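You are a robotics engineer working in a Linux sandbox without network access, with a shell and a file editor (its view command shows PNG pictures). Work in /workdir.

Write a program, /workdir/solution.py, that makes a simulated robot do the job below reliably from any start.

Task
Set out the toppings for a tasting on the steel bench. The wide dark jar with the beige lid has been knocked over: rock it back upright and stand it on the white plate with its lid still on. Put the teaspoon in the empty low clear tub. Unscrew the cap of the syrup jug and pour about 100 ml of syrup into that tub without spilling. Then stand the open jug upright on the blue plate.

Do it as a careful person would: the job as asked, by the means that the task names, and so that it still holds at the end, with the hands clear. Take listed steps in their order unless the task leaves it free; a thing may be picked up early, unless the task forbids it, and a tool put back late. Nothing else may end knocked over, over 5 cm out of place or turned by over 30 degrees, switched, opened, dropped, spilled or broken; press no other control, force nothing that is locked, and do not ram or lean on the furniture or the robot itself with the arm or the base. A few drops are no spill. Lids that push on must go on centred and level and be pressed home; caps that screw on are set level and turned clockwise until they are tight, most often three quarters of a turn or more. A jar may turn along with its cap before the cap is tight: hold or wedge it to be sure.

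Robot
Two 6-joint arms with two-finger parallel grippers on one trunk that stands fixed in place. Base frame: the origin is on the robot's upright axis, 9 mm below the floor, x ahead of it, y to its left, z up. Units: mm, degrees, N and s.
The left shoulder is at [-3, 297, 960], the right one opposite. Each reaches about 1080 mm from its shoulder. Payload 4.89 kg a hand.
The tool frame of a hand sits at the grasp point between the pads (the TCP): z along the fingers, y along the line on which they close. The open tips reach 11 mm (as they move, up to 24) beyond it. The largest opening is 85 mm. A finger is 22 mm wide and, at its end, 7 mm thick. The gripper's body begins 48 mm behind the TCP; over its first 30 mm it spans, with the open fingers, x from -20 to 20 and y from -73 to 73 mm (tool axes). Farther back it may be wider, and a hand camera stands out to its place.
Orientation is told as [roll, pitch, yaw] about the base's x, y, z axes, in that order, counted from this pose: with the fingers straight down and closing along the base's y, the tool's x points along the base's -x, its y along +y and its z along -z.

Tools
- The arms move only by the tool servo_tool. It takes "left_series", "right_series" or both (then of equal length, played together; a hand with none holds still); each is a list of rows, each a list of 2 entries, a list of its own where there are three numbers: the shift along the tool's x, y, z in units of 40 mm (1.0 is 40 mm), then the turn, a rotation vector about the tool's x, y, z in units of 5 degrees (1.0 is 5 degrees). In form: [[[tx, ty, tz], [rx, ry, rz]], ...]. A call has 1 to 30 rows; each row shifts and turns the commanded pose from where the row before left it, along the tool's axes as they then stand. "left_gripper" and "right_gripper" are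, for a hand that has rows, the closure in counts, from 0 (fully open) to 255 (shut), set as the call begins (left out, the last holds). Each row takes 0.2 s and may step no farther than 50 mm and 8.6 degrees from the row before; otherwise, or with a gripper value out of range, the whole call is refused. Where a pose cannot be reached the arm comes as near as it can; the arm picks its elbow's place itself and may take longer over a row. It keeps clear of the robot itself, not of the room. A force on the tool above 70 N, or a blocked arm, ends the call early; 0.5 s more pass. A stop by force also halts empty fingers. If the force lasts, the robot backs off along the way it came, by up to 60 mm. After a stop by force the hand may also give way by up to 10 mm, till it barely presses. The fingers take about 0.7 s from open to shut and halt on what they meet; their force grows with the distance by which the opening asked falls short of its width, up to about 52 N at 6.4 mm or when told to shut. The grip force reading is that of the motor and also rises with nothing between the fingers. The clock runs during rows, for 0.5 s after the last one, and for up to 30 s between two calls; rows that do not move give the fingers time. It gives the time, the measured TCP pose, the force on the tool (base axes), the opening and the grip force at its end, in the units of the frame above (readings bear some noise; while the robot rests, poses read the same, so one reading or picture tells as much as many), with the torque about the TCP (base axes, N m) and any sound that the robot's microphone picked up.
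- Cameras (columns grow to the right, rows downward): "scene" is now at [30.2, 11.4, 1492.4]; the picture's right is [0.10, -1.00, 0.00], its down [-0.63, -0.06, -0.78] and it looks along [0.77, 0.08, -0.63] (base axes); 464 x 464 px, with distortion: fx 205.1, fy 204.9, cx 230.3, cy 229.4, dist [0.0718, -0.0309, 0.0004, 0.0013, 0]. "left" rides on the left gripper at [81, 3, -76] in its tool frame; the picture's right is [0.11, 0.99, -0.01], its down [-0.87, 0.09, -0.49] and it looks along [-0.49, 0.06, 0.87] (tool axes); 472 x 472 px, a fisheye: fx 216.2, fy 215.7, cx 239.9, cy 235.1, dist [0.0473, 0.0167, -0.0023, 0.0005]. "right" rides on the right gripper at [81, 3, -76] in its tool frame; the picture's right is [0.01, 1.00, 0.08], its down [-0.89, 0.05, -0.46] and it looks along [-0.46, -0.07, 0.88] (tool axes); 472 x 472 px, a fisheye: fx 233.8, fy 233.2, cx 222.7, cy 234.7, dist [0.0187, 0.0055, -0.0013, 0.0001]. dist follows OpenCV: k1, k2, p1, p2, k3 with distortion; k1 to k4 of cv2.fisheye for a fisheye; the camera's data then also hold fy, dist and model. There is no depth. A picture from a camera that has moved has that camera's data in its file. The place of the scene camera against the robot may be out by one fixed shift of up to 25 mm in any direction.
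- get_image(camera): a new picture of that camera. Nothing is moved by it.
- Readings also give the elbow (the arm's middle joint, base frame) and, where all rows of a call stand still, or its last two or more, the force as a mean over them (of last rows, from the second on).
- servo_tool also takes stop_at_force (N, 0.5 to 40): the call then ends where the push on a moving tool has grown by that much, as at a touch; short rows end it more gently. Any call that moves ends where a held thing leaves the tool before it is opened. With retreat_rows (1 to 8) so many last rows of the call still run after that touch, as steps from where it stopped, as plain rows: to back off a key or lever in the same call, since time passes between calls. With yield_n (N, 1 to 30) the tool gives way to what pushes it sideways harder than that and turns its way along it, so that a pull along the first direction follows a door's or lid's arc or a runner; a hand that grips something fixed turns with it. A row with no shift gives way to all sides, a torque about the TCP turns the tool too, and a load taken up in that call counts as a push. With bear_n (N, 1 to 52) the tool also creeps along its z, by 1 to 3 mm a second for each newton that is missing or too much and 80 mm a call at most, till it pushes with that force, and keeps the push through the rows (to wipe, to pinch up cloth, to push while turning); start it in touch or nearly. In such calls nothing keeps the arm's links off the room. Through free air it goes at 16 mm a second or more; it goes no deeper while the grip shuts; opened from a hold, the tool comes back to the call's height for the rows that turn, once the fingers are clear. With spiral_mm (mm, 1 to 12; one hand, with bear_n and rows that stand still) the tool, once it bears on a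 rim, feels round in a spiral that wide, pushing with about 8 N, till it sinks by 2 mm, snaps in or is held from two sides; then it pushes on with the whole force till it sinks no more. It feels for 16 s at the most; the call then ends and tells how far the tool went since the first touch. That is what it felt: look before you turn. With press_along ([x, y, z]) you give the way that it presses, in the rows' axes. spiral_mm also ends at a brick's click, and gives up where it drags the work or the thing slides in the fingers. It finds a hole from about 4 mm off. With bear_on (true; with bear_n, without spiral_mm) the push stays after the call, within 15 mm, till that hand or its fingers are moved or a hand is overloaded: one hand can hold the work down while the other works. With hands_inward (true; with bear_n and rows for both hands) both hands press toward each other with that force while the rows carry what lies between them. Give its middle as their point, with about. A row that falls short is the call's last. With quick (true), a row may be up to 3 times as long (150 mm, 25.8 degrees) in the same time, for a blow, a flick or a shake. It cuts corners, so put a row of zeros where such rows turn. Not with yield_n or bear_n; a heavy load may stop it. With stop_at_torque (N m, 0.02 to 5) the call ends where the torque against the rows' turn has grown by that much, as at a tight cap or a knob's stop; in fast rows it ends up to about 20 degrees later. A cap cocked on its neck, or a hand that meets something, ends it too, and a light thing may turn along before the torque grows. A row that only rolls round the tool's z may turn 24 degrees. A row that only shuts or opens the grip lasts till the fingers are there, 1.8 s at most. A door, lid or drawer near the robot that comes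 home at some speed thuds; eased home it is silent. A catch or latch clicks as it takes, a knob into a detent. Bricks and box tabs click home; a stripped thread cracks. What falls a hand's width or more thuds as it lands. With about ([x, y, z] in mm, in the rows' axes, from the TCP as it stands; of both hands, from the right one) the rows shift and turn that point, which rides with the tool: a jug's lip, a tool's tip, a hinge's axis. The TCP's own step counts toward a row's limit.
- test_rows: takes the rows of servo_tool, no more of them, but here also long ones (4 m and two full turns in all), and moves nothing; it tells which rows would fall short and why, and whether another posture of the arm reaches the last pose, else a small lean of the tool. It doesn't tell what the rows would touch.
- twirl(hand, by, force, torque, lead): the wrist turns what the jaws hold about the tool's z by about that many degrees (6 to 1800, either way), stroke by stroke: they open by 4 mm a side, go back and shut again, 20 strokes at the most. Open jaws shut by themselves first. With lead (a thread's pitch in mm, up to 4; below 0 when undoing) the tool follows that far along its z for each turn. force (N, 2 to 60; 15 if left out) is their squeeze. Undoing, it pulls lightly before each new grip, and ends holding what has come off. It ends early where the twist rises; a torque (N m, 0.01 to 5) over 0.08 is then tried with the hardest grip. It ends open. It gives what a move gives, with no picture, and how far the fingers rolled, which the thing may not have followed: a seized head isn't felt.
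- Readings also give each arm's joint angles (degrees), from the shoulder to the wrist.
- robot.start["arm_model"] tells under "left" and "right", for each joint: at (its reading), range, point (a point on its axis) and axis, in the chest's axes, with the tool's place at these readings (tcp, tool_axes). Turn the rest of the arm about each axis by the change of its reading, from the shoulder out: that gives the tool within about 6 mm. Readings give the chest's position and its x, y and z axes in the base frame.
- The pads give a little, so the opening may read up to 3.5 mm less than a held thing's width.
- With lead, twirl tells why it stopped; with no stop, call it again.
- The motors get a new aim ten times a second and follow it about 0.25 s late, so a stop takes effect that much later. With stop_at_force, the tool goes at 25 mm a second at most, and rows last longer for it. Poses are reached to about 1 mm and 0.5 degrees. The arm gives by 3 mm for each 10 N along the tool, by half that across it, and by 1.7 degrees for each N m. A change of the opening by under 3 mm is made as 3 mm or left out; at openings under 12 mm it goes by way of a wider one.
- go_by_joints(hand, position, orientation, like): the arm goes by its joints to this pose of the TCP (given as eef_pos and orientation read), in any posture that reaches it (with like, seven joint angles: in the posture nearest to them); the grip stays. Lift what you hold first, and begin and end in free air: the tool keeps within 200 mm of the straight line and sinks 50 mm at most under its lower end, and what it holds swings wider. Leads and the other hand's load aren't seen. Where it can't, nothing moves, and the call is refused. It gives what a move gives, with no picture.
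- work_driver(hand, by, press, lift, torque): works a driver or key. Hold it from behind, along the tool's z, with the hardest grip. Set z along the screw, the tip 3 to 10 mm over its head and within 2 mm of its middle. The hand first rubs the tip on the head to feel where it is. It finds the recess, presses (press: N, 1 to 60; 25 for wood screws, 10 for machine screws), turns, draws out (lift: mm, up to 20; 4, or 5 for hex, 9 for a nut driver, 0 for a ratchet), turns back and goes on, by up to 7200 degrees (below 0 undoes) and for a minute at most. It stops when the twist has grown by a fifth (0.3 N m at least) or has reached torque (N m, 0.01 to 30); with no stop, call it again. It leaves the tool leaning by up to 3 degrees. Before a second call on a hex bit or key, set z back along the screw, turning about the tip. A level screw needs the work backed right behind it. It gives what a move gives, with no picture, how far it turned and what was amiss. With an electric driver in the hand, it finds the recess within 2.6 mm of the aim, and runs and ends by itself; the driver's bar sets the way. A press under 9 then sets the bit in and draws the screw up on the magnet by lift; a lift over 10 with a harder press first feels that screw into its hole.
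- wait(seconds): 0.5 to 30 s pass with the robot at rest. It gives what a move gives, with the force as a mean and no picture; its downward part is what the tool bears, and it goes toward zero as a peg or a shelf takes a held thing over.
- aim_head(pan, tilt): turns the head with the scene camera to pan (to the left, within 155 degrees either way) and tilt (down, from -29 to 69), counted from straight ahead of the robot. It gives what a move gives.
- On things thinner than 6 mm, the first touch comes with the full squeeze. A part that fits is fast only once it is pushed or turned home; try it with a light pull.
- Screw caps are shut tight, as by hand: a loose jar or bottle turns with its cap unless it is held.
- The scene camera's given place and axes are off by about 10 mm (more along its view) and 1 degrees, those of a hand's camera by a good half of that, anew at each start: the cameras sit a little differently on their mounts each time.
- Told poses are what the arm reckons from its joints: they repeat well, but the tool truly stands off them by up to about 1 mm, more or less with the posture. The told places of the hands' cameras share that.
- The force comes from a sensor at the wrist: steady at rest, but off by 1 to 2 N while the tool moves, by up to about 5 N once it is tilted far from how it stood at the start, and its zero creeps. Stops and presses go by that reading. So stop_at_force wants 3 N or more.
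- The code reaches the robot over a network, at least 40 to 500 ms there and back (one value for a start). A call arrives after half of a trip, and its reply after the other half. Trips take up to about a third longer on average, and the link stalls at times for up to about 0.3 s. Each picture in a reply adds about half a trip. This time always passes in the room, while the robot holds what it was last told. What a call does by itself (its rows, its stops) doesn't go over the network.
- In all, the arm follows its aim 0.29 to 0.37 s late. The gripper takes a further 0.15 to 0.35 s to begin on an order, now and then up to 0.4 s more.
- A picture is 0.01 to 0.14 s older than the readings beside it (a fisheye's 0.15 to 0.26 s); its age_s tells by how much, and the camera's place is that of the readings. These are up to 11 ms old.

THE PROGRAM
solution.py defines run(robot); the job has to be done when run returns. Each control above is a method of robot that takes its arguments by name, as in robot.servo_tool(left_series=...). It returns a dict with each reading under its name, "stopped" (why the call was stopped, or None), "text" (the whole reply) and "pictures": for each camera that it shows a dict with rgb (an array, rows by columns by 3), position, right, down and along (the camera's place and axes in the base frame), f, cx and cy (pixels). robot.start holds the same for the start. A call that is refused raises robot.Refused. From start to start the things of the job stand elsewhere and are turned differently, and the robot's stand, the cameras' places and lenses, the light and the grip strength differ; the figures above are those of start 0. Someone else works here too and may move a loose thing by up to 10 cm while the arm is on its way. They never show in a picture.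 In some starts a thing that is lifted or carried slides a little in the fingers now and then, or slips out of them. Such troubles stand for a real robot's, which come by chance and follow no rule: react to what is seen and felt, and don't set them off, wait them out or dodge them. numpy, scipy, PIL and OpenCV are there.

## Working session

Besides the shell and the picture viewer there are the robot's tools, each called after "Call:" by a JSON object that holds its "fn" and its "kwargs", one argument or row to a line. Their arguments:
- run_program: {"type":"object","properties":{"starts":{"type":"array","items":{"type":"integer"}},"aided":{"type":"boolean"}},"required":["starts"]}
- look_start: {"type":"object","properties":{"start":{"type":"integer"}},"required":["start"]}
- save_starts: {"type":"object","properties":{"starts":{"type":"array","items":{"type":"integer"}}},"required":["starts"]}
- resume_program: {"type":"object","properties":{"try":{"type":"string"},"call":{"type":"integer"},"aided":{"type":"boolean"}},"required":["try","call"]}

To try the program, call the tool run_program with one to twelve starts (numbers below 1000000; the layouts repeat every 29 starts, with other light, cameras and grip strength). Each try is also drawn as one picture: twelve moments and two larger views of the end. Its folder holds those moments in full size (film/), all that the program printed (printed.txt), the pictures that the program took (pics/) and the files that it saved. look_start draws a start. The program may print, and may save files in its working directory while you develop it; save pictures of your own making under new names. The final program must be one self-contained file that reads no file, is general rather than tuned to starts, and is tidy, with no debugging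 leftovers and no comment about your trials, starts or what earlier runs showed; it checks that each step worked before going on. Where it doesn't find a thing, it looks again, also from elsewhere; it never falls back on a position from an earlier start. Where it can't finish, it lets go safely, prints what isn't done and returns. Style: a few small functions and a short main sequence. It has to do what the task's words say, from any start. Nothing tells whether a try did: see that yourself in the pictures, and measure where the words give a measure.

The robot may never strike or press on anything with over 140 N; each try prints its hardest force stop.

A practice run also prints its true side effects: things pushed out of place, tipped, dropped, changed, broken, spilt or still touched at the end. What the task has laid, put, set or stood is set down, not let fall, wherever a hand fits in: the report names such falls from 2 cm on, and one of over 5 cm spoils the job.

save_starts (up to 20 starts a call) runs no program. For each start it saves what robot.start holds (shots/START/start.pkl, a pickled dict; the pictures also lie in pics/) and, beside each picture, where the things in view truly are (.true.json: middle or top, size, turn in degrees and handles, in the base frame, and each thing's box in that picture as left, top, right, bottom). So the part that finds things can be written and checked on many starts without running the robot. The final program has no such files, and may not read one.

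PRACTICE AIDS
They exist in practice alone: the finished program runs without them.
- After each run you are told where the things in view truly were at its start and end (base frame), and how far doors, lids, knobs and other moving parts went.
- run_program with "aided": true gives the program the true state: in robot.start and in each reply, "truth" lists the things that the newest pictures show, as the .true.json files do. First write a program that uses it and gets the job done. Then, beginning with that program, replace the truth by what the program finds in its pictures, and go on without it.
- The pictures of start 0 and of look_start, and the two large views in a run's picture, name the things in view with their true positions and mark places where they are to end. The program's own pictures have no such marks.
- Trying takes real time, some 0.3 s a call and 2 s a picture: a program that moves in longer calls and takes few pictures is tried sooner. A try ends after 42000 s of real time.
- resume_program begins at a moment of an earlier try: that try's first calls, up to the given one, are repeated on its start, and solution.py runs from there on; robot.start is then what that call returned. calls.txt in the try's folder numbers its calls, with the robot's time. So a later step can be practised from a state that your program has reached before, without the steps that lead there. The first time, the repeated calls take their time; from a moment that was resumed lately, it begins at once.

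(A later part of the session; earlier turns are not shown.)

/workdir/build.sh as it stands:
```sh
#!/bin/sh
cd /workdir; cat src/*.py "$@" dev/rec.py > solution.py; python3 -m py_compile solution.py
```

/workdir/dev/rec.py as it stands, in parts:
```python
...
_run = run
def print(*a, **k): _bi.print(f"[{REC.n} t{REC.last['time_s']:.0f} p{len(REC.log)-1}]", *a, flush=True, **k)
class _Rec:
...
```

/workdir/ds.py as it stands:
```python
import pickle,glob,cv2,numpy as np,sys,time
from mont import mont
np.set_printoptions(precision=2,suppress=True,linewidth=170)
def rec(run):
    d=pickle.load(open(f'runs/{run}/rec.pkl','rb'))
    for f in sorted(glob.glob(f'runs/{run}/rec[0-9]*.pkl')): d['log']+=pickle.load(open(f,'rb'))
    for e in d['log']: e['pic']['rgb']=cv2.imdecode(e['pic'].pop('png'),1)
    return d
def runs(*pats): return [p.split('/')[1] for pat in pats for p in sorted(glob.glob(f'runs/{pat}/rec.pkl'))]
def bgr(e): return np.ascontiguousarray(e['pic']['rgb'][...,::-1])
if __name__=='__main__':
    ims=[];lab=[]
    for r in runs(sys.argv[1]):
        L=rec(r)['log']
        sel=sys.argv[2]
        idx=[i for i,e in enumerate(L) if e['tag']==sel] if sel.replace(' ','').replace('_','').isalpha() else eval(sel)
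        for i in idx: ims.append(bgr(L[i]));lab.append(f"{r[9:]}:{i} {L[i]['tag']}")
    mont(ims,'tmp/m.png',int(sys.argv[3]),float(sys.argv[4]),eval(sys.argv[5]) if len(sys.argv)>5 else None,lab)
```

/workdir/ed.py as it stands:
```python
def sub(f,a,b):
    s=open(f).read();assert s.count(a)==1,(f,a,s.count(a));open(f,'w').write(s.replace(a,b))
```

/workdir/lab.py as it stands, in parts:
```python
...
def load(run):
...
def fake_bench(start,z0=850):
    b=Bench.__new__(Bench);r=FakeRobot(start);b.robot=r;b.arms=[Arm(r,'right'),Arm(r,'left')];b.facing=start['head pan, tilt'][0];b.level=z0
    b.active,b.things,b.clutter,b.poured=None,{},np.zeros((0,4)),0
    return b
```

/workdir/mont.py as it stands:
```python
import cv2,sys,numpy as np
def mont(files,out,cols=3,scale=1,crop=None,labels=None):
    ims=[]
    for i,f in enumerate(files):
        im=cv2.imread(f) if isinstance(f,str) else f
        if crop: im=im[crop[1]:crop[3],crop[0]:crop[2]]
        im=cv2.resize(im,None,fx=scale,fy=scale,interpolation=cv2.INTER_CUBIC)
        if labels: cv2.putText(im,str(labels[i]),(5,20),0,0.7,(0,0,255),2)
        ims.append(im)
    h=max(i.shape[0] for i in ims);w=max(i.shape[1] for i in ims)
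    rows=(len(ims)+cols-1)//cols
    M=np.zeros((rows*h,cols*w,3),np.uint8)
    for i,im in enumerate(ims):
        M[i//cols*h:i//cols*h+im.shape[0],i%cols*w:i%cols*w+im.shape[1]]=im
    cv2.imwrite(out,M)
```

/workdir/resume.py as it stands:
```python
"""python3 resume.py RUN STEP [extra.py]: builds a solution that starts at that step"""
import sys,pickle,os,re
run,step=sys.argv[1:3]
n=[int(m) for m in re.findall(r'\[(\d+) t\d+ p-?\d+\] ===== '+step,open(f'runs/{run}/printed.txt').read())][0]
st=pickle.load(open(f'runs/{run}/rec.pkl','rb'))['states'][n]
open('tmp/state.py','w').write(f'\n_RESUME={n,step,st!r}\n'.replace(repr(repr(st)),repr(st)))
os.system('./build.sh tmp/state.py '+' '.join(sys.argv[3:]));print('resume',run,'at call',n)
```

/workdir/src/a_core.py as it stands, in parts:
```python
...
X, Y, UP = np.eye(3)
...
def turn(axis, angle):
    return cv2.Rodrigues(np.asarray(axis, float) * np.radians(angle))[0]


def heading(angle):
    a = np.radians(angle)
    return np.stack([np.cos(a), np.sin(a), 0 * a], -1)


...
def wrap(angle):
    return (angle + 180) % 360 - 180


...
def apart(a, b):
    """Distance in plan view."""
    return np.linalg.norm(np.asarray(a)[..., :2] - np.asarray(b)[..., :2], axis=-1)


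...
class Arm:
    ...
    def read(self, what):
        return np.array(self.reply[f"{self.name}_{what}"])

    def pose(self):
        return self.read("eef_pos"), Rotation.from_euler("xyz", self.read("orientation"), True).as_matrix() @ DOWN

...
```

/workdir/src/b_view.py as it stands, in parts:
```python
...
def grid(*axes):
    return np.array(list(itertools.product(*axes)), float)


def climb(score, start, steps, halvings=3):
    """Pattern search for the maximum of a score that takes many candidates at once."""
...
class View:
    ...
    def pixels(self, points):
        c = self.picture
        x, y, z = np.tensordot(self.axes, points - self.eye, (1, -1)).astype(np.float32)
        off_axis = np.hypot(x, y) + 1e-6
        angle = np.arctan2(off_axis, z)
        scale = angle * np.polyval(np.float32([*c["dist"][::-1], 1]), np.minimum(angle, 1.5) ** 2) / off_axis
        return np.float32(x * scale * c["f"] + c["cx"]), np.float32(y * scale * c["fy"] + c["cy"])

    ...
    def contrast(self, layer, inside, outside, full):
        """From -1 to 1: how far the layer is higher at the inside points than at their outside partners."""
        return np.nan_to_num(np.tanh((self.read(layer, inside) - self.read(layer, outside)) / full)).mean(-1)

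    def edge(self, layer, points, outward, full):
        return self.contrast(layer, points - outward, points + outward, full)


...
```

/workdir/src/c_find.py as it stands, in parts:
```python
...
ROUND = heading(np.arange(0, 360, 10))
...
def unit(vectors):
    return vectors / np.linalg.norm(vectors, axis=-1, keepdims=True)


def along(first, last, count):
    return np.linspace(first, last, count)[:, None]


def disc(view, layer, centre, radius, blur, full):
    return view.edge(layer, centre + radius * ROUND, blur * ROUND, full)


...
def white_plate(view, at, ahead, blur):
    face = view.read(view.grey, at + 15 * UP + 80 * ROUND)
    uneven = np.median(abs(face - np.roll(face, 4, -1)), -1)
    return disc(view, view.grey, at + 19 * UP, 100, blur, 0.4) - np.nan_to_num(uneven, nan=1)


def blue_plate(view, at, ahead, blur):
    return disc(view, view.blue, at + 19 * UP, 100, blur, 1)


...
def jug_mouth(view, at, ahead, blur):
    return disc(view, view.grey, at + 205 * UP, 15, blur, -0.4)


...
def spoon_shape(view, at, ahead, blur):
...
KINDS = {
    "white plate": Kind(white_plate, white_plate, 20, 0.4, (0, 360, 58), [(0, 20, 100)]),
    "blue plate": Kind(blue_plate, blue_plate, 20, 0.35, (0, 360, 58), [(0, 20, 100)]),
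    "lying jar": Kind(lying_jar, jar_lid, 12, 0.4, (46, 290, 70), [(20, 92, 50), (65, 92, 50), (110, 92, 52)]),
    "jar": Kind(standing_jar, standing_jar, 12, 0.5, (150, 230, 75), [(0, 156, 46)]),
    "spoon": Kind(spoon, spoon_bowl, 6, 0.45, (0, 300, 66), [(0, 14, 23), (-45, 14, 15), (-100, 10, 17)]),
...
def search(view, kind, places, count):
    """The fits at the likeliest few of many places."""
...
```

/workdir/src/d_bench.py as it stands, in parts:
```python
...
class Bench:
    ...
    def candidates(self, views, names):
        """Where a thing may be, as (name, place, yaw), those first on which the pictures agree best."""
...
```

```bash
cd /workdir && python3 - <<'E'
from ed import sub
sub('dev/rec.py','''def print(*a, **k): _bi.print(f"[{REC.n} t{REC.last['time_s']:.0f} p{len(REC.log)-1}]", *a, flush=True, **k)''',
'''_LOG = open('log.txt', 'w')
def print(*a, **k):
    for f in [_LOG] + [None] * (str(a[0])[0].isupper() and not str(a[0])[:3].isupper()):
        _bi.print(f"[{REC.n} t{REC.last['time_s']:.0f} p{len(REC.log)-1}]", *a, flush=True, file=f)''')
sub('resume.py','printed.txt','log.txt')
E
cat > pics.py <<'E'
"""python3 pics.py cols scale run:i,j run:k ... [crop=(..)]"""
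from ds import *
ims=[];lab=[];crop=None
for a in sys.argv[3:]:
    if a.startswith('crop='): crop=eval(a[5:]);continue
    r,idx=a.split(':');n,s=r.split('_');L=rec(f'{int(n):03d}_start{s}')['log']
    for i in eval('['+idx+']'): ims.append(bgr(L[i]));lab.append(f"{s}:{i} {L[i]['tag']}")
mont(ims,'tmp/m.png',int(sys.argv[1]),float(sys.argv[2]),crop,lab)
E
python3 pics.py 4 0.8 33_9:5 33_0:29,31 33_2:32,40 33_13:34,16,29; grep -n "NOT SEEN\|hover" runs/033_start{0,2}/printed.txt | cut -c1-150
```

```text
runs/033_start0/printed.txt:13:[52 t106 p13] DEV hover lying jar 0.39 [-2.4 -0.6  0. ]
runs/033_start0/printed.txt:18:[72 t135 p17] DEV hover lying jar 0.34 [-1.2 -1.5  0. ]
runs/033_start0/printed.txt:23:[89 t162 p20] DEV hover jar 0.51 [0.  0.3 0. ]
runs/033_start0/printed.txt:32:[118 t208 p26] DEV hover spoon 0.85 [-4.5  3.   0. ]
runs/033_start2/printed.txt:14:[56 t124 p14] DEV hover jug 0.37 [-1.8  2.2  0. ]
runs/033_start2/printed.txt:20:[77 t164 p17] DEV hover lying jar 0.5 [-1.8  1.2  0. ]
runs/033_start2/printed.txt:27:[94 t190 p20] DEV hover lying jar 0.51 [-1.5  1.2  0. ]
runs/033_start2/printed.txt:32:[111 t223 p23] DEV hover jar 0.8 [ 0.6 -0.3  0. ]
runs/033_start2/printed.txt:41:[140 t273 p29] DEV hover spoon 0.89 [-3.  -0.7  0. ]
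runs/033_start2/printed.txt:48:[168 t328 p35] DEV hover jug 0.4 [-1.7  1.8  0. ]
runs/033_start2/printed.txt:53:[188 t366 p38] DEV hover jug 0.7 [0.1 1.2 0. ]
```

View /workdir/tmp/m.png

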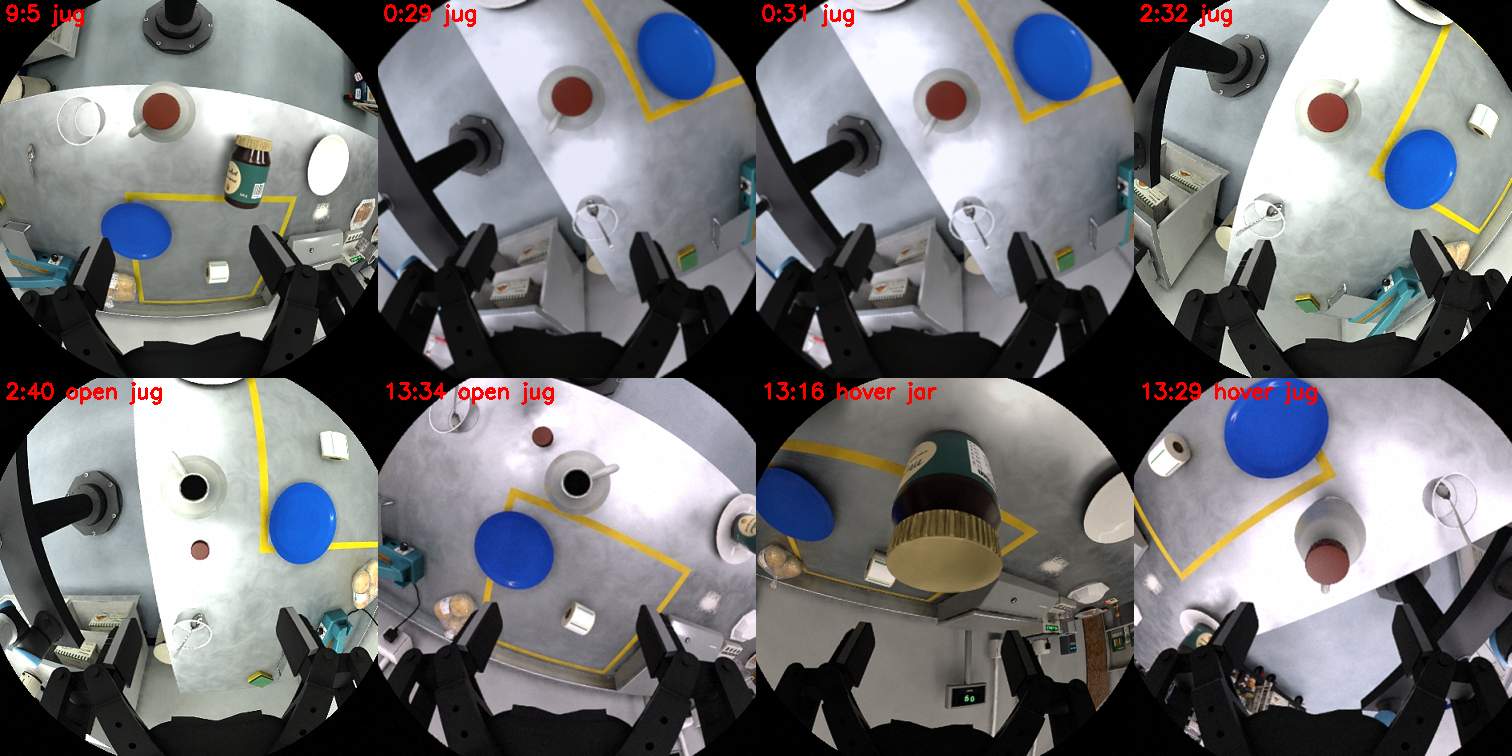

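```bash
cd /workdir && cat > calls.py <<'E'
"""python3 calls.py run_start first last [hand]"""
from ds import *
n,s=sys.argv[1].split('_');r=f'{int(n):03d}_start{s}';d=pickle.load(open(f'runs/{r}/rec.pkl','rb'));h=sys.argv[4] if len(sys.argv)>4 else 'right'
for k,c in d['calls']:
    if int(sys.argv[2])<=k<=int(sys.argv[3]):
        print(k,c['time_s'],*[c.get(f'{h}_{w}') for w in('eef_pos','orientation','force','wrist_torque','opening','grasp_force')],(c['stopped'] or '')[:60],{a:b for a,b in c.items() if not a.startswith(('left_','right_','chest','head','time','stopped'))} or '')
E
python3 calls.py 33_0 52 60 left; python3 calls.py 33_0 75 79 left;  python3 calls.py 33_2 80 84 left; python3 pics.py 3 0.8 33_0:13,14,15
```

```text
53 106.9 [704.6, 161.4, 972.5] [-0.1, -25.0, 7.5] [-0.2, -0.2, 0.6] [0.02, 0.02, 0.05] 85.3 0.1  {"left joints allow a turn about the tool's z of": [190.0, -150.0]}
54 107.8 [702.4, 161.2, 937.6] [0.0, -25.0, 7.5] [0.0, -0.6, 0.1] [0.07, 0.01, 0.03] 85.3 0.0  {"left joints allow a turn about the tool's z of": [190.0, -150.0]}
55 110.1 [703.3, 161.3, 902.6] [-0.1, -25.0, 7.5] [0.1, -0.5, 0.5] [0.05, 0.04, 0.05] 85.3 0.1  {"left joints allow a turn about the tool's z of": [190.0, -150.0]}
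56 111.4 [703.2, 161.4, 903.4] [0.0, -25.1, 7.5] [-0.3, -0.3, 3.2] [0.04, 0.0, 0.04] 81.3 29.9  {"left joints allow a turn about the tool's z of": [190.0, -150.0]}
57 117.7 [805.6, 174.9, 1003.7] [0.0, -10.3, 7.6] [0.3, 0.0, -8.0] [-0.05, 0.38, 0.0] 80.9 28.7  {"left joints allow a turn about the tool's z of": [190.0, -150.0]}
58 119.0 [805.9, 174.2, 1003.4] [0.1, -9.8, 7.6] [-0.2, 0.1, -0.2] [-0.01, -0.03, -0.01] 85.3 0.1  {"left joints allow a turn about the tool's z of": [190.0, -150.0]}
59 120.9 [806.0, 174.6, 1073.6] [0.1, -9.8, 7.6] [-0.2, -0.6, -0.5] [0.1, -0.05, 0.0] 85.3 0.0  {"left joints allow a turn about the tool's z of": [190.0, -150.0]}
60 121.8 [806.0, 174.6, 1073.5] [0.1, -9.8, 7.6] [-0.3, -0.6, -1.0] [0.1, -0.08, -0.01] 85.3 0.1  {"left joints allow a turn about the tool's z of": [190.0, -150.0]}
75 139.4 [708.7, 163.2, 902.8] [0.1, -24.9, 9.1] [0.5, -0.7, 0.1] [0.09, 0.08, 0.07] 85.3 0.0  {"left joints allow a turn about the tool's z of": [190.0, -150.0]}
76 141.1 [708.5, 163.3, 903.2] [0.1, -25.0, 9.1] [0.0, -0.2, 2.5] [0.07, 0.01, 0.06] 81.6 30.1  {"left joints allow a turn about the tool's z of": [190.0, -150.0]}
77 147.4 [810.0, 179.0, 1008.3] [0.2, -10.4, 9.0] [-3.2, -1.0, 3.1] [0.28, -0.07, 0.04] 80.9 27.0  {"left joints allow a turn about the tool's z of": [190.0, -150.0]}
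78 149.6 [810.0, 178.5, 1008.1] [0.4, -10.8, 9.0] [0.6, -1.8, 0.2] [-0.09, 0.04, -0.01] 85.3 0.5  {"left joints allow a turn about the tool's z of": [190.0, -150.0]}
79 151.5 [810.4, 179.2, 1073.6] [0.0, -10.1, 9.1] [-0.2, -0.6, -0.2] [0.11, -0.03, 0.02] 85.3 0.1  {"left joints allow a turn about the tool's z of": [190.0, -150.0]}
80 168.5 [775.0, 99.7, 892.7] [0.0, -25.1, 6.0] [-0.7, -0.3, -0.8] [0.05, -0.15, 0.0] 85.1 0.1  {"left joints allow a turn about the tool's z of": [190.0, -150.0]}
81 170.4 [774.9, 99.6, 893.2] [-0.1, -25.1, 6.0] [-0.7, -0.1, -0.5] [0.01, -0.11, -0.01] 81.5 19.9  {"left joints allow a turn about the tool's z of": [190.0, -150.0]}
82 172.4 [775.1, 100.3, 930.8] [-0.2, -35.8, 6.2] [-1.1, -0.1, -1.9] [0.06, -0.29, -0.01] 74.9 0.0 stopped in row 7 (left hand): the held thing left the tool;  {"left joints allow a turn about the tool's z of": [190.0, -150.0]}
83 173.7 [775.0, 100.3, 930.7] [-0.2, -35.8, 6.2] [-1.1, 0.0, -2.0] [0.02, -0.31, -0.04] 85.1 0.1  {"left joints allow a turn about the tool's z of": [190.0, -150.0]}
84 175.7 [774.4, 100.0, 1000.8] [-0.2, -35.8, 6.2] [-1.1, -0.2, -2.0] [0.05, -0.31, -0.03] 85.1 0.1  {"left joints allow a turn about the tool's z of": [190.0, -150.0]}
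```

View /workdir/tmp/m.png

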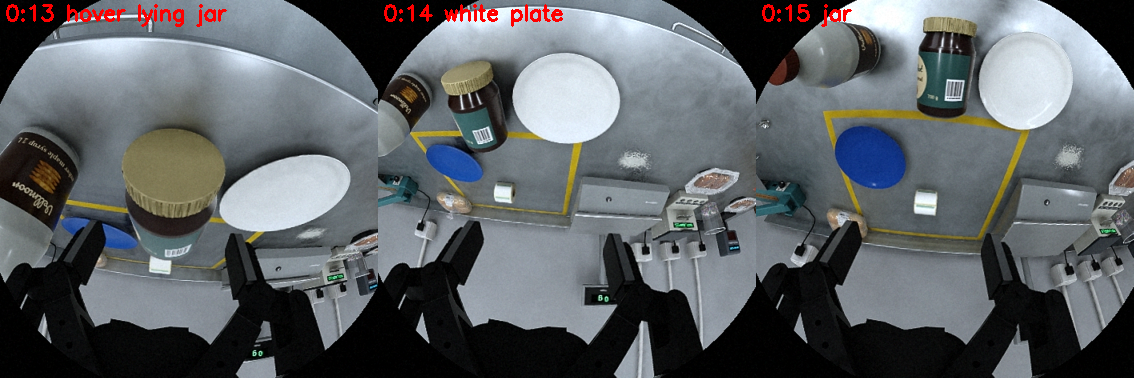

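```bash
cd /workdir && cat > det.py <<'E'
"""python3 det.py 'run patterns' 'kinds' [dz] : true / false scores of the detectors over recorded views"""
exec(open('lab.py').read())
def truths(v,T):
    o={};t=v.T
    if 'jar' in t: o['lying jar' if t['jar'][2]>45 else 'jar']=(np.r_[t['jar'][0][:2],max(t['jar'][0][2],T['z0'])],t['jar'][1])
    if 'jug' in t and t['jug'][2]<5:
        capped=apart(t['cap'][0],t['jug'][0])<15 if 'cap' in t else not T.get('opened');T['opened']=not capped
        o['jug' if capped else 'open jug']=t['jug'][:2]
    if 'cap' in t and t['cap'][0][2]<T['z0']+10: o['cap']=t['cap']
    inside='spoon' in t and 'tub' in t and apart(t['spoon'][0],t['tub'][0])<40 and t['spoon'][0][2]<T['z0']+10
    if 'spoon' in t and not inside: o['spoon']=(np.r_[(t['spoon'][0]+47*heading(t['spoon'][1]))[:2],T['z0']],t['spoon'][1])
    if 'tub' in t: o['tub with spoon' if inside else 'tub']=(t['tub'][0],t['spoon'][1] if inside else 0)
    for p in t.get('plates',{}).values(): o['white plate' if apart(p,T['white'][0])<apart(p,T['blue'][0]) else 'blue plate']=(p,0)
    return o
FAM=[{'jar','lying jar'},{'jug','open jug'},{'tub','tub with spoon'}]
def samples(pats):
    for r in runs(*pats.split()):
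        V,T=load(r)
        if 'z0' not in T: continue
        old={3:'spoon',4:'spoon',5:'tub',6:'jug',7:'jar',8:'white plate'}
        for i,v in enumerate(V):
            o=truths(v,T);tag=old.get(i,'') if r<'032' else v.tag
            mode,name=tag.split(' ',1) if tag.startswith(('hover','target')) else('look',tag)
            fam=next((f for f in FAM if name in f),{name})
            for n in fam&o.keys():
                if n==name or mode!='look' or 'jar' not in n or r<'032': yield f'{int(r[:3])}_{r[9:]}:{i}',mode,n,v,o[n][0],o[n][1],fam-{n}
if __name__=='__main__':
    R={};dz=float(sys.argv[3]) if len(sys.argv)>3 else 0
    for key,mode,n,v,p,yaw,oth in samples(sys.argv[1]):
        if sys.argv[2]!='all' and n not in sys.argv[2].split(','): continue
        K=KINDS[n];P=p+[1,-2,dz]+grid(range(-140,141,4),range(-140,141,4),[0]);F=search(v,K,P,3)
        g=max([f for f in F if apart(f[1],p)<15+abs(dz)]+[(0,p+99,yaw)],key=lambda f:f[0]);b=max([f[0] for f in F if apart(f[1],p)>=15+abs(dz)]+[0])
        o=max([f[0] for k in oth if mode=='look' and 'tub' not in k for f in search(v,KINDS[k],P,3)]+[0])
        R.setdefault((n,mode),[]).append((key,g[0],b,o,apart(g[1],p),abs(wrap(g[2]-yaw))*(K.looks is not K.cue)))
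    for k,L in sorted(R.items()):
        w=lambda j,s,f:'/'.join(f%e[j] for e in sorted(L,key=lambda e:s*e[j])[:2])+'@'+min(L,key=lambda e:s*e[j])[0]
        print(f'{k[0]:14s}{k[1]:7s}n={len(L):3d} true med {np.median([e[1] for e in L]):.2f} min',w(1,1,'%.2f'),' false',w(2,-1,'%.2f'),*([' other',w(3,-1,'%.2f')] if max(e[3] for e in L) else []),' err',w(4,-1,'%.1f'),*([' yaw',w(5,-1,'%d')] if max(e[5] for e in L) else []))
E
time python3 det.py "031_* 032_* 033_*" all
```

```text
blue plate    look   n=  5 true med 0.82 min 0.72/0.82@33_13:8  false 0.00/0.00@32_0:8  err 2.3/2.3@32_0:8
jar           hover  n=  5 true med 0.55 min 0.53/0.55@33_13:16  false 0.13/0.12@33_13:16  err 3.4/3.0@33_13:16
jar           look   n=  9 true med 0.72 min 0.53/0.59@33_0:23  false 0.17/0.17@31_25:7  other 0.27/0.11@31_25:7  err 3.1/2.4@33_2:26
jug           hover  n=  6 true med 0.45 min 0.33/0.44@33_13:29  false 0.23/0.21@32_2:14  err 1.8/0.9@33_13:32  yaw 171/169@32_2:14
jug           look   n= 37 true med 0.64 min 0.00/0.00@33_9:22  false 0.29/0.29@31_60:6  other 0.89/0.87@33_9:14  err 140.0/140.0@33_9:22  yaw 137/110@31_63:6
lying jar     hover  n=  6 true med 0.50 min 0.35/0.38@33_0:17  false 0.16/0.00@33_0:17  err 2.7/2.3@33_0:17  yaw 2/2@33_0:17
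lying jar     look   n= 23 true med 0.53 min 0.41/0.42@32_0:6  false 0.25/0.21@31_61:7  other 0.23/0.22@33_2:6  err 4.0/4.0@31_58:7  yaw 5/4@33_0:6
open jug      look   n=  2 true med 0.95 min 0.95/0.96@33_2:40  false 0.70/0.51@33_2:40  other 0.19/0.18@33_2:40  err 1.0/0.7@33_2:40  yaw 10/1@33_2:40
spoon         hover  n=  3 true med 0.85 min 0.82/0.85@33_13:25  false 0.17/0.17@33_0:26  err 2.3/2.2@33_13:25  yaw 0/0@33_2:29
spoon         look   n= 32 true med 0.79 min 0.59/0.67@31_60:3  false 0.50/0.48@33_2:9  err 10.9/5.2@31_60:3  yaw 4/3@31_58:3
tub           look   n= 28 true med 0.97 min 0.00/0.00@32_0:11  false 0.30/0.26@31_16:5  err 140.0/140.0@32_0:11
tub           target n=  3 true med 0.31 min 0.00/0.31@33_2:30  false 0.23/0.18@33_2:30  err 140.0/0.6@33_2:30
tub with spoonlook   n=  7 true med 0.96 min 0.90/0.91@33_2:36  false 0.26/0.24@33_2:31  err 4.5/3.1@33_0:28  yaw 5/5@33_13:27
white plate   look   n= 45 true med 0.82 min 0.00/0.00@32_2:30  false 0.30/0.18@33_13:21  err 140.0/140.0@32_2:30
white plate   target n=  4 true med 0.24 min 0.00/0.21@33_0:21  false 0.14/0.14@32_2:21  err 140.0/2.5@33_0:21
real	0m21.807s
user	0m39.835s
sys	0m0.725s
```

```bash
cd /workdir && python3 - <<'E'
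from ed import sub
sub('det.py',"                if n==name or","                if mode=='look' and r>'032' and unit(o[n][0]+KINDS[n].sight[0]*UP-v.eye)@v.pose[1][:,2]<.9: continue\n                if n==name or")
E
python3 pics.py 4 0.8 33_0:21,27 33_2:24,30 33_13:20,26 33_2:9 31_63:6
```

```text
(no output)
```

View /workdir/tmp/m.png

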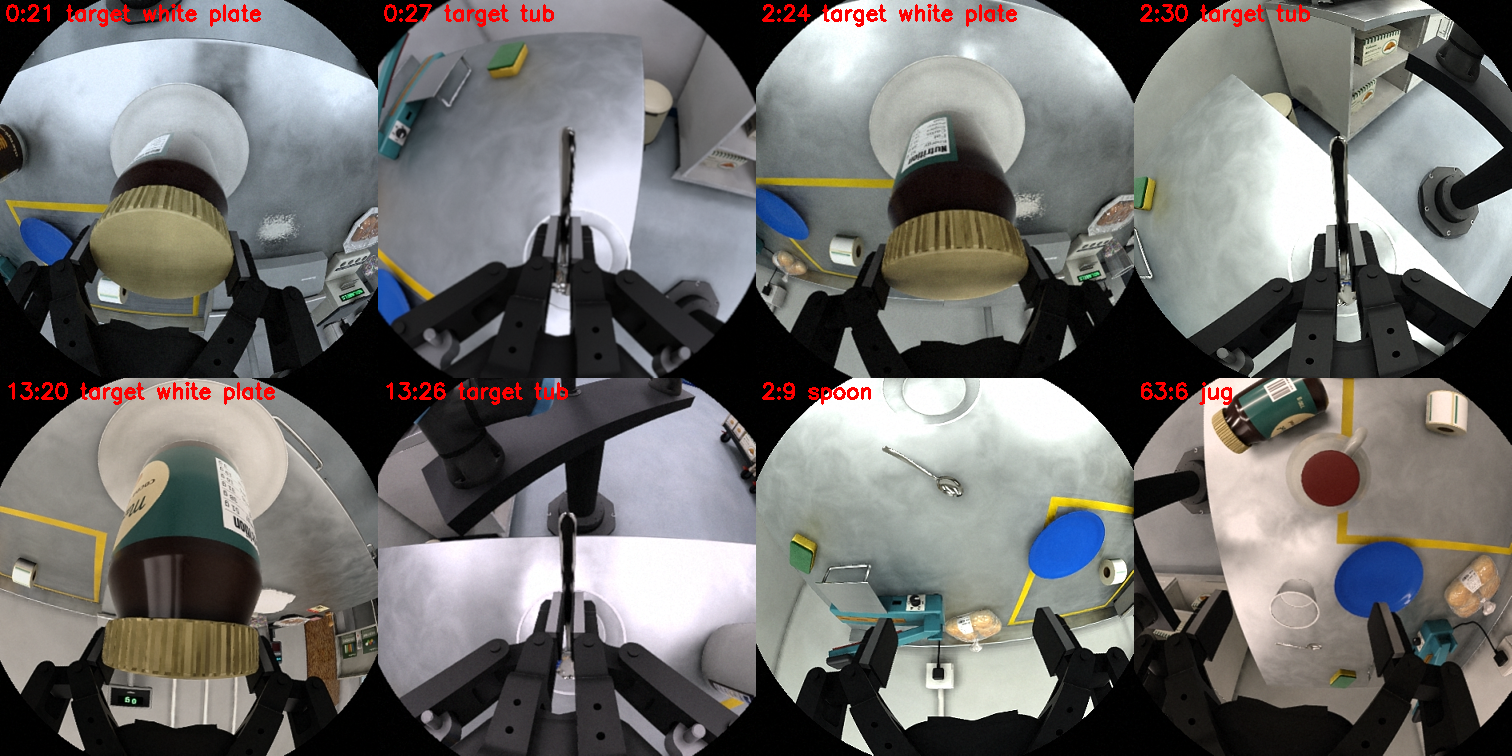

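```bash
cd /workdir && python3 - <<'E'
from ed import sub
sub('src/b_view.py','''        return self.contrast(layer, points - outward, points + outward, full)
''','''        """The contrast across an outline, taken close to it and a little farther off."""
        return np.mean([self.contrast(layer, points - step, points + step, full) for step in (outward, 2 * outward)], 0)
''')
sub('src/c_find.py','''    face = view.read(view.grey, at + 15 * UP + 80 * ROUND)
    uneven = np.median(abs(face - np.roll(face, 4, -1)), -1)
    return disc(view, view.grey, at + 19 * UP, 100, blur, 0.4) - np.nan_to_num(uneven, nan=1)
''','''    face = view.read(view.grey, at + 15 * UP + 80 * ROUND)
    uneven = np.median(np.nan_to_num(abs(face - np.roll(face, 3, -1)), nan=1), -1)
    lighter = disc(view, view.grey, at + 19 * UP, 100, blur, 0.4)
    warmer = disc(view, view.blue, at + 19 * UP, 100, blur, -0.1)
    return np.maximum(lighter, (lighter + 2 * warmer) / 3) - uneven
''')
sub('src/c_find.py','''    return disc(view, view.grey, at + 205 * UP, 15, blur, -0.4)
''','''    shoulder = (view.read(view.grey, at + 160 * UP + 34 * ROUND) > 4.2).mean(-1)
    return disc(view, view.grey, at + 205 * UP, 14.5, blur, -1.5) * shoulder
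''')
E
python3 det.py "031_* 032_* 033_*" all; python3 det.py "031_* 032_* 033_*" all 10 | cut -c1-100
cat > tmp/t8.py <<'E'
exec(open('det.py').read().split("if __name__")[0])
R={}
for key,mode,n,v,p,yaw,oth in samples(sys.argv[1]):
    if 'tub' in n and mode=='look':
        s,at,y=max(search(v,KINDS['tub with spoon'],p+grid(range(-20,21,4),range(-20,21,4),[0]),1))
        a=heading(np.array([[y]]));R.setdefault(n,[]).append(round(float(spoon_shape(v,at+14*a+8*UP,.8*a-.6*UP,2)[0]),2))
for k in R: print(k,sorted(R[k]))
E
python3 tmp/t8.py "031_* 032_* 033_*"
```

```text
blue plate    look   n=  5 true med 0.87 min 0.81/0.87@33_13:8  false 0.00/0.00@32_0:8  err 2.6/2.5@32_2:8
jar           hover  n=  5 true med 0.62 min 0.42/0.61@33_13:16  false 0.21/0.10@33_13:19  err 9.5/3.4@33_13:16
jar           look   n=  9 true med 0.77 min 0.58/0.64@33_0:23  false 0.12/0.00@31_25:7  other 0.32/0.14@31_25:7  err 3.1/2.2@33_2:26
jug           hover  n=  6 true med 0.52 min 0.41/0.50@33_13:29  false 0.28/0.26@32_2:14  err 1.8/1.1@33_13:32  yaw 169/163@33_2:35
jug           look   n= 29 true med 0.71 min 0.67/0.67@32_2:13  false 0.34/0.32@31_60:6  other 0.44/0.41@31_63:6  err 3.1/2.9@33_0:29  yaw 171/138@31_25:6
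lying jar     hover  n=  6 true med 0.54 min 0.40/0.42@33_0:17  false 0.17/0.00@33_0:17  err 1.8/1.7@33_2:17  yaw 5/2@33_0:17
lying jar     look   n= 23 true med 0.60 min 0.46/0.48@33_13:6  false 0.29/0.25@31_61:7  other 0.25/0.25@33_2:6  err 4.0/3.9@33_0:6  yaw 3/3@32_0:6
open jug      look   n=  2 true med 0.83 min 0.82/0.83@33_2:40  false 0.34/0.27@33_13:34  other 0.21/0.20@33_2:40  err 1.0/1.0@33_2:40  yaw 10/0@33_2:40
spoon         hover  n=  3 true med 0.85 min 0.82/0.85@33_13:25  false 0.17/0.17@33_0:26  err 2.3/2.2@33_13:25  yaw 0/0@33_2:29
spoon         look   n= 32 true med 0.79 min 0.59/0.67@31_60:3  false 0.50/0.48@33_2:9  err 10.9/5.2@31_60:3  yaw 4/3@31_58:3
tub           look   n= 22 true med 0.97 min 0.93/0.94@33_2:27  false 0.30/0.26@31_16:5  err 3.8/3.7@32_0:18
tub           target n=  3 true med 0.31 min 0.00/0.31@33_2:30  false 0.23/0.18@33_2:30  err 140.0/0.6@33_2:30
tub with spoonlook   n=  7 true med 0.96 min 0.90/0.91@33_2:36  false 0.26/0.24@33_2:31  err 4.5/3.1@33_0:28  yaw 5/5@33_13:27
white plate   look   n= 38 true med 0.86 min 0.42/0.48@33_13:21  false 0.36/0.35@33_2:25  err 5.6/4.8@31_58:8
white plate   target n=  4 true med 0.29 min 0.00/0.28@33_0:21  false 0.23/0.19@33_13:20  err 140.0/3.3@33_0:21
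blue plate    look   n=  5 true med 0.52 min 0.47/0.52@33_13:8  false 0.00/0.00@32_0:8  err 6.5/5.5@
jar           hover  n=  5 true med 0.29 min 0.24/0.25@33_13:16  false 0.15/0.15@33_13:19  err 19.3/
jar           look   n=  9 true med 0.62 min 0.36/0.44@31_25:7  false 0.05/0.00@31_25:7  other 0.30/
jug           hover  n=  6 true med 0.32 min 0.28/0.29@33_13:29  false 0.29/0.27@32_2:14  err 8.1/6.
jug           look   n= 29 true med 0.49 min 0.40/0.42@31_21:6  false 0.31/0.31@32_2:5  other 0.42/0
lying jar     hover  n=  6 true med 0.23 min 0.21/0.22@33_0:17  false 0.00/0.00@32_2:17  err 18.8/10
lying jar     look   n= 23 true med 0.50 min 0.40/0.40@33_13:12  false 0.29/0.25@31_61:7  other 0.21
open jug      look   n=  2 true med 0.60 min 0.59/0.60@33_2:40  false 0.37/0.32@33_2:40  other 0.21/
spoon         hover  n=  3 true med 0.86 min 0.81/0.86@33_13:25  false 0.20/0.19@33_2:29  err 10.1/8
spoon         look   n= 32 true med 0.80 min 0.59/0.66@31_60:3  false 0.48/0.47@33_2:9  err 11.1/9.1
tub           look   n= 22 true med 0.80 min 0.60/0.61@33_13:10  false 0.29/0.27@31_39:5  err 10.3/8
tub           target n=  3 true med 0.16 min 0.00/0.16@33_2:30  false 0.19/0.15@33_2:30  err 140.0/1
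tub with spoonlook   n=  7 true med 0.74 min 0.57/0.60@33_13:33  false 0.18/0.17@33_2:31  err 8.5/8.
white plate   look   n= 38 true med 0.55 min 0.28/0.31@33_13:21  false 0.33/0.33@33_0:22  err 12.3/1
white plate   target n=  4 true med 0.06 min 0.00/0.00@32_2:21  false 0.20/0.20@33_13:20  err 140.0/
tub [-0.11, -0.09, -0.09, -0.09, -0.08, -0.07, -0.07, -0.07, -0.07, -0.07, -0.06, -0.06, -0.05, -0.05, -0.03, -0.03, -0.03, -0.03, -0.02, -0.01, -0.01, 0.01]
tub with spoon [0.08, 0.15, 0.17, 0.2, 0.2, 0.21, 0.25]
```

```bash
cd /workdir && cat > tmp/t9.py <<'E'
exec(open('det.py').read().split("if __name__")[0])
for r in runs('031_*','032_*','033_*'):
    V,T=load(r);b=fake_bench(rec(r)['start']);S=V[:3] if r<'032' else V[:5]
    _,at,_=b.candidates(S,['blue plate'])[0]
    print(r[9:],round(climb(lambda P:sum(blue_plate(v,P[:,None],None,3) for v in S),at,[4,4,4])[0][2]-T['z0'],1),end='; ')
ims=[];lab=[]
for key,mode,n,v,p,yaw,oth in samples('033_*'):
    if n=='tub with spoon':
        t=[t for t in v.e['truth'] if t['name']=='teaspoon'][0];print(t['tilt'],(np.array(t['centre'])-p)@turn(UP,yaw),t['size'],t['foot_top_z']-p[2])
        im=cv2.resize(bgr(v.e),None,fx=3,fy=3,interpolation=cv2.INTER_CUBIC);c=np.array(v.pixels(p+45*UP))*3
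        a=heading(yaw)
        for q in p+14*a+8*UP-along(-20,120,8)*(.8*a-.6*UP): cv2.circle(im,tuple(int(k*3+1) for k in v.pixels(q)),2,(0,0,255),-1)
        ims.append(cv2.getRectSubPix(im,(370,370),tuple(map(float,c))));lab.append(key)
mont(ims,'tmp/m.png',4,1,None,lab)
E
python3 tmp/t9.py
```

```text
16 -6.5; 21 -2.5; 25 1.0; 39 -16.0; 58 1.0; 59 -8.0; 60 0.0; 61 -2.5; 62 -0.5; 63 -4.5; 64 -6.5; 71 -1.5; 0 -1.0; 2 0.5; 0 -0.5; 13 -4.0; 2 0.5; 9 -1.5; 37 [-21.09  -4.41  46.  ] [140.0, 29.0, 14.0] [-3. 94.]
37 [-20.49   1.06  45.  ] [140.0, 29.0, 14.0] [-3. 93.]
37 [-20.49   1.06  45.  ] [140.0, 29.0, 14.0] [-3. 93.]
37 [-20.49   1.06  45.  ] [140.0, 29.0, 14.0] [-3. 93.]
37 [-20.57  -1.4   45.  ] [140.0, 29.0, 14.0] [-3. 94.]
37 [-20.57  -1.4   45.  ] [140.0, 29.0, 14.0] [-3. 94.]
37 [-20.57  -1.4   45.  ] [140.0, 29.0, 14.0] [-3. 94.]
```

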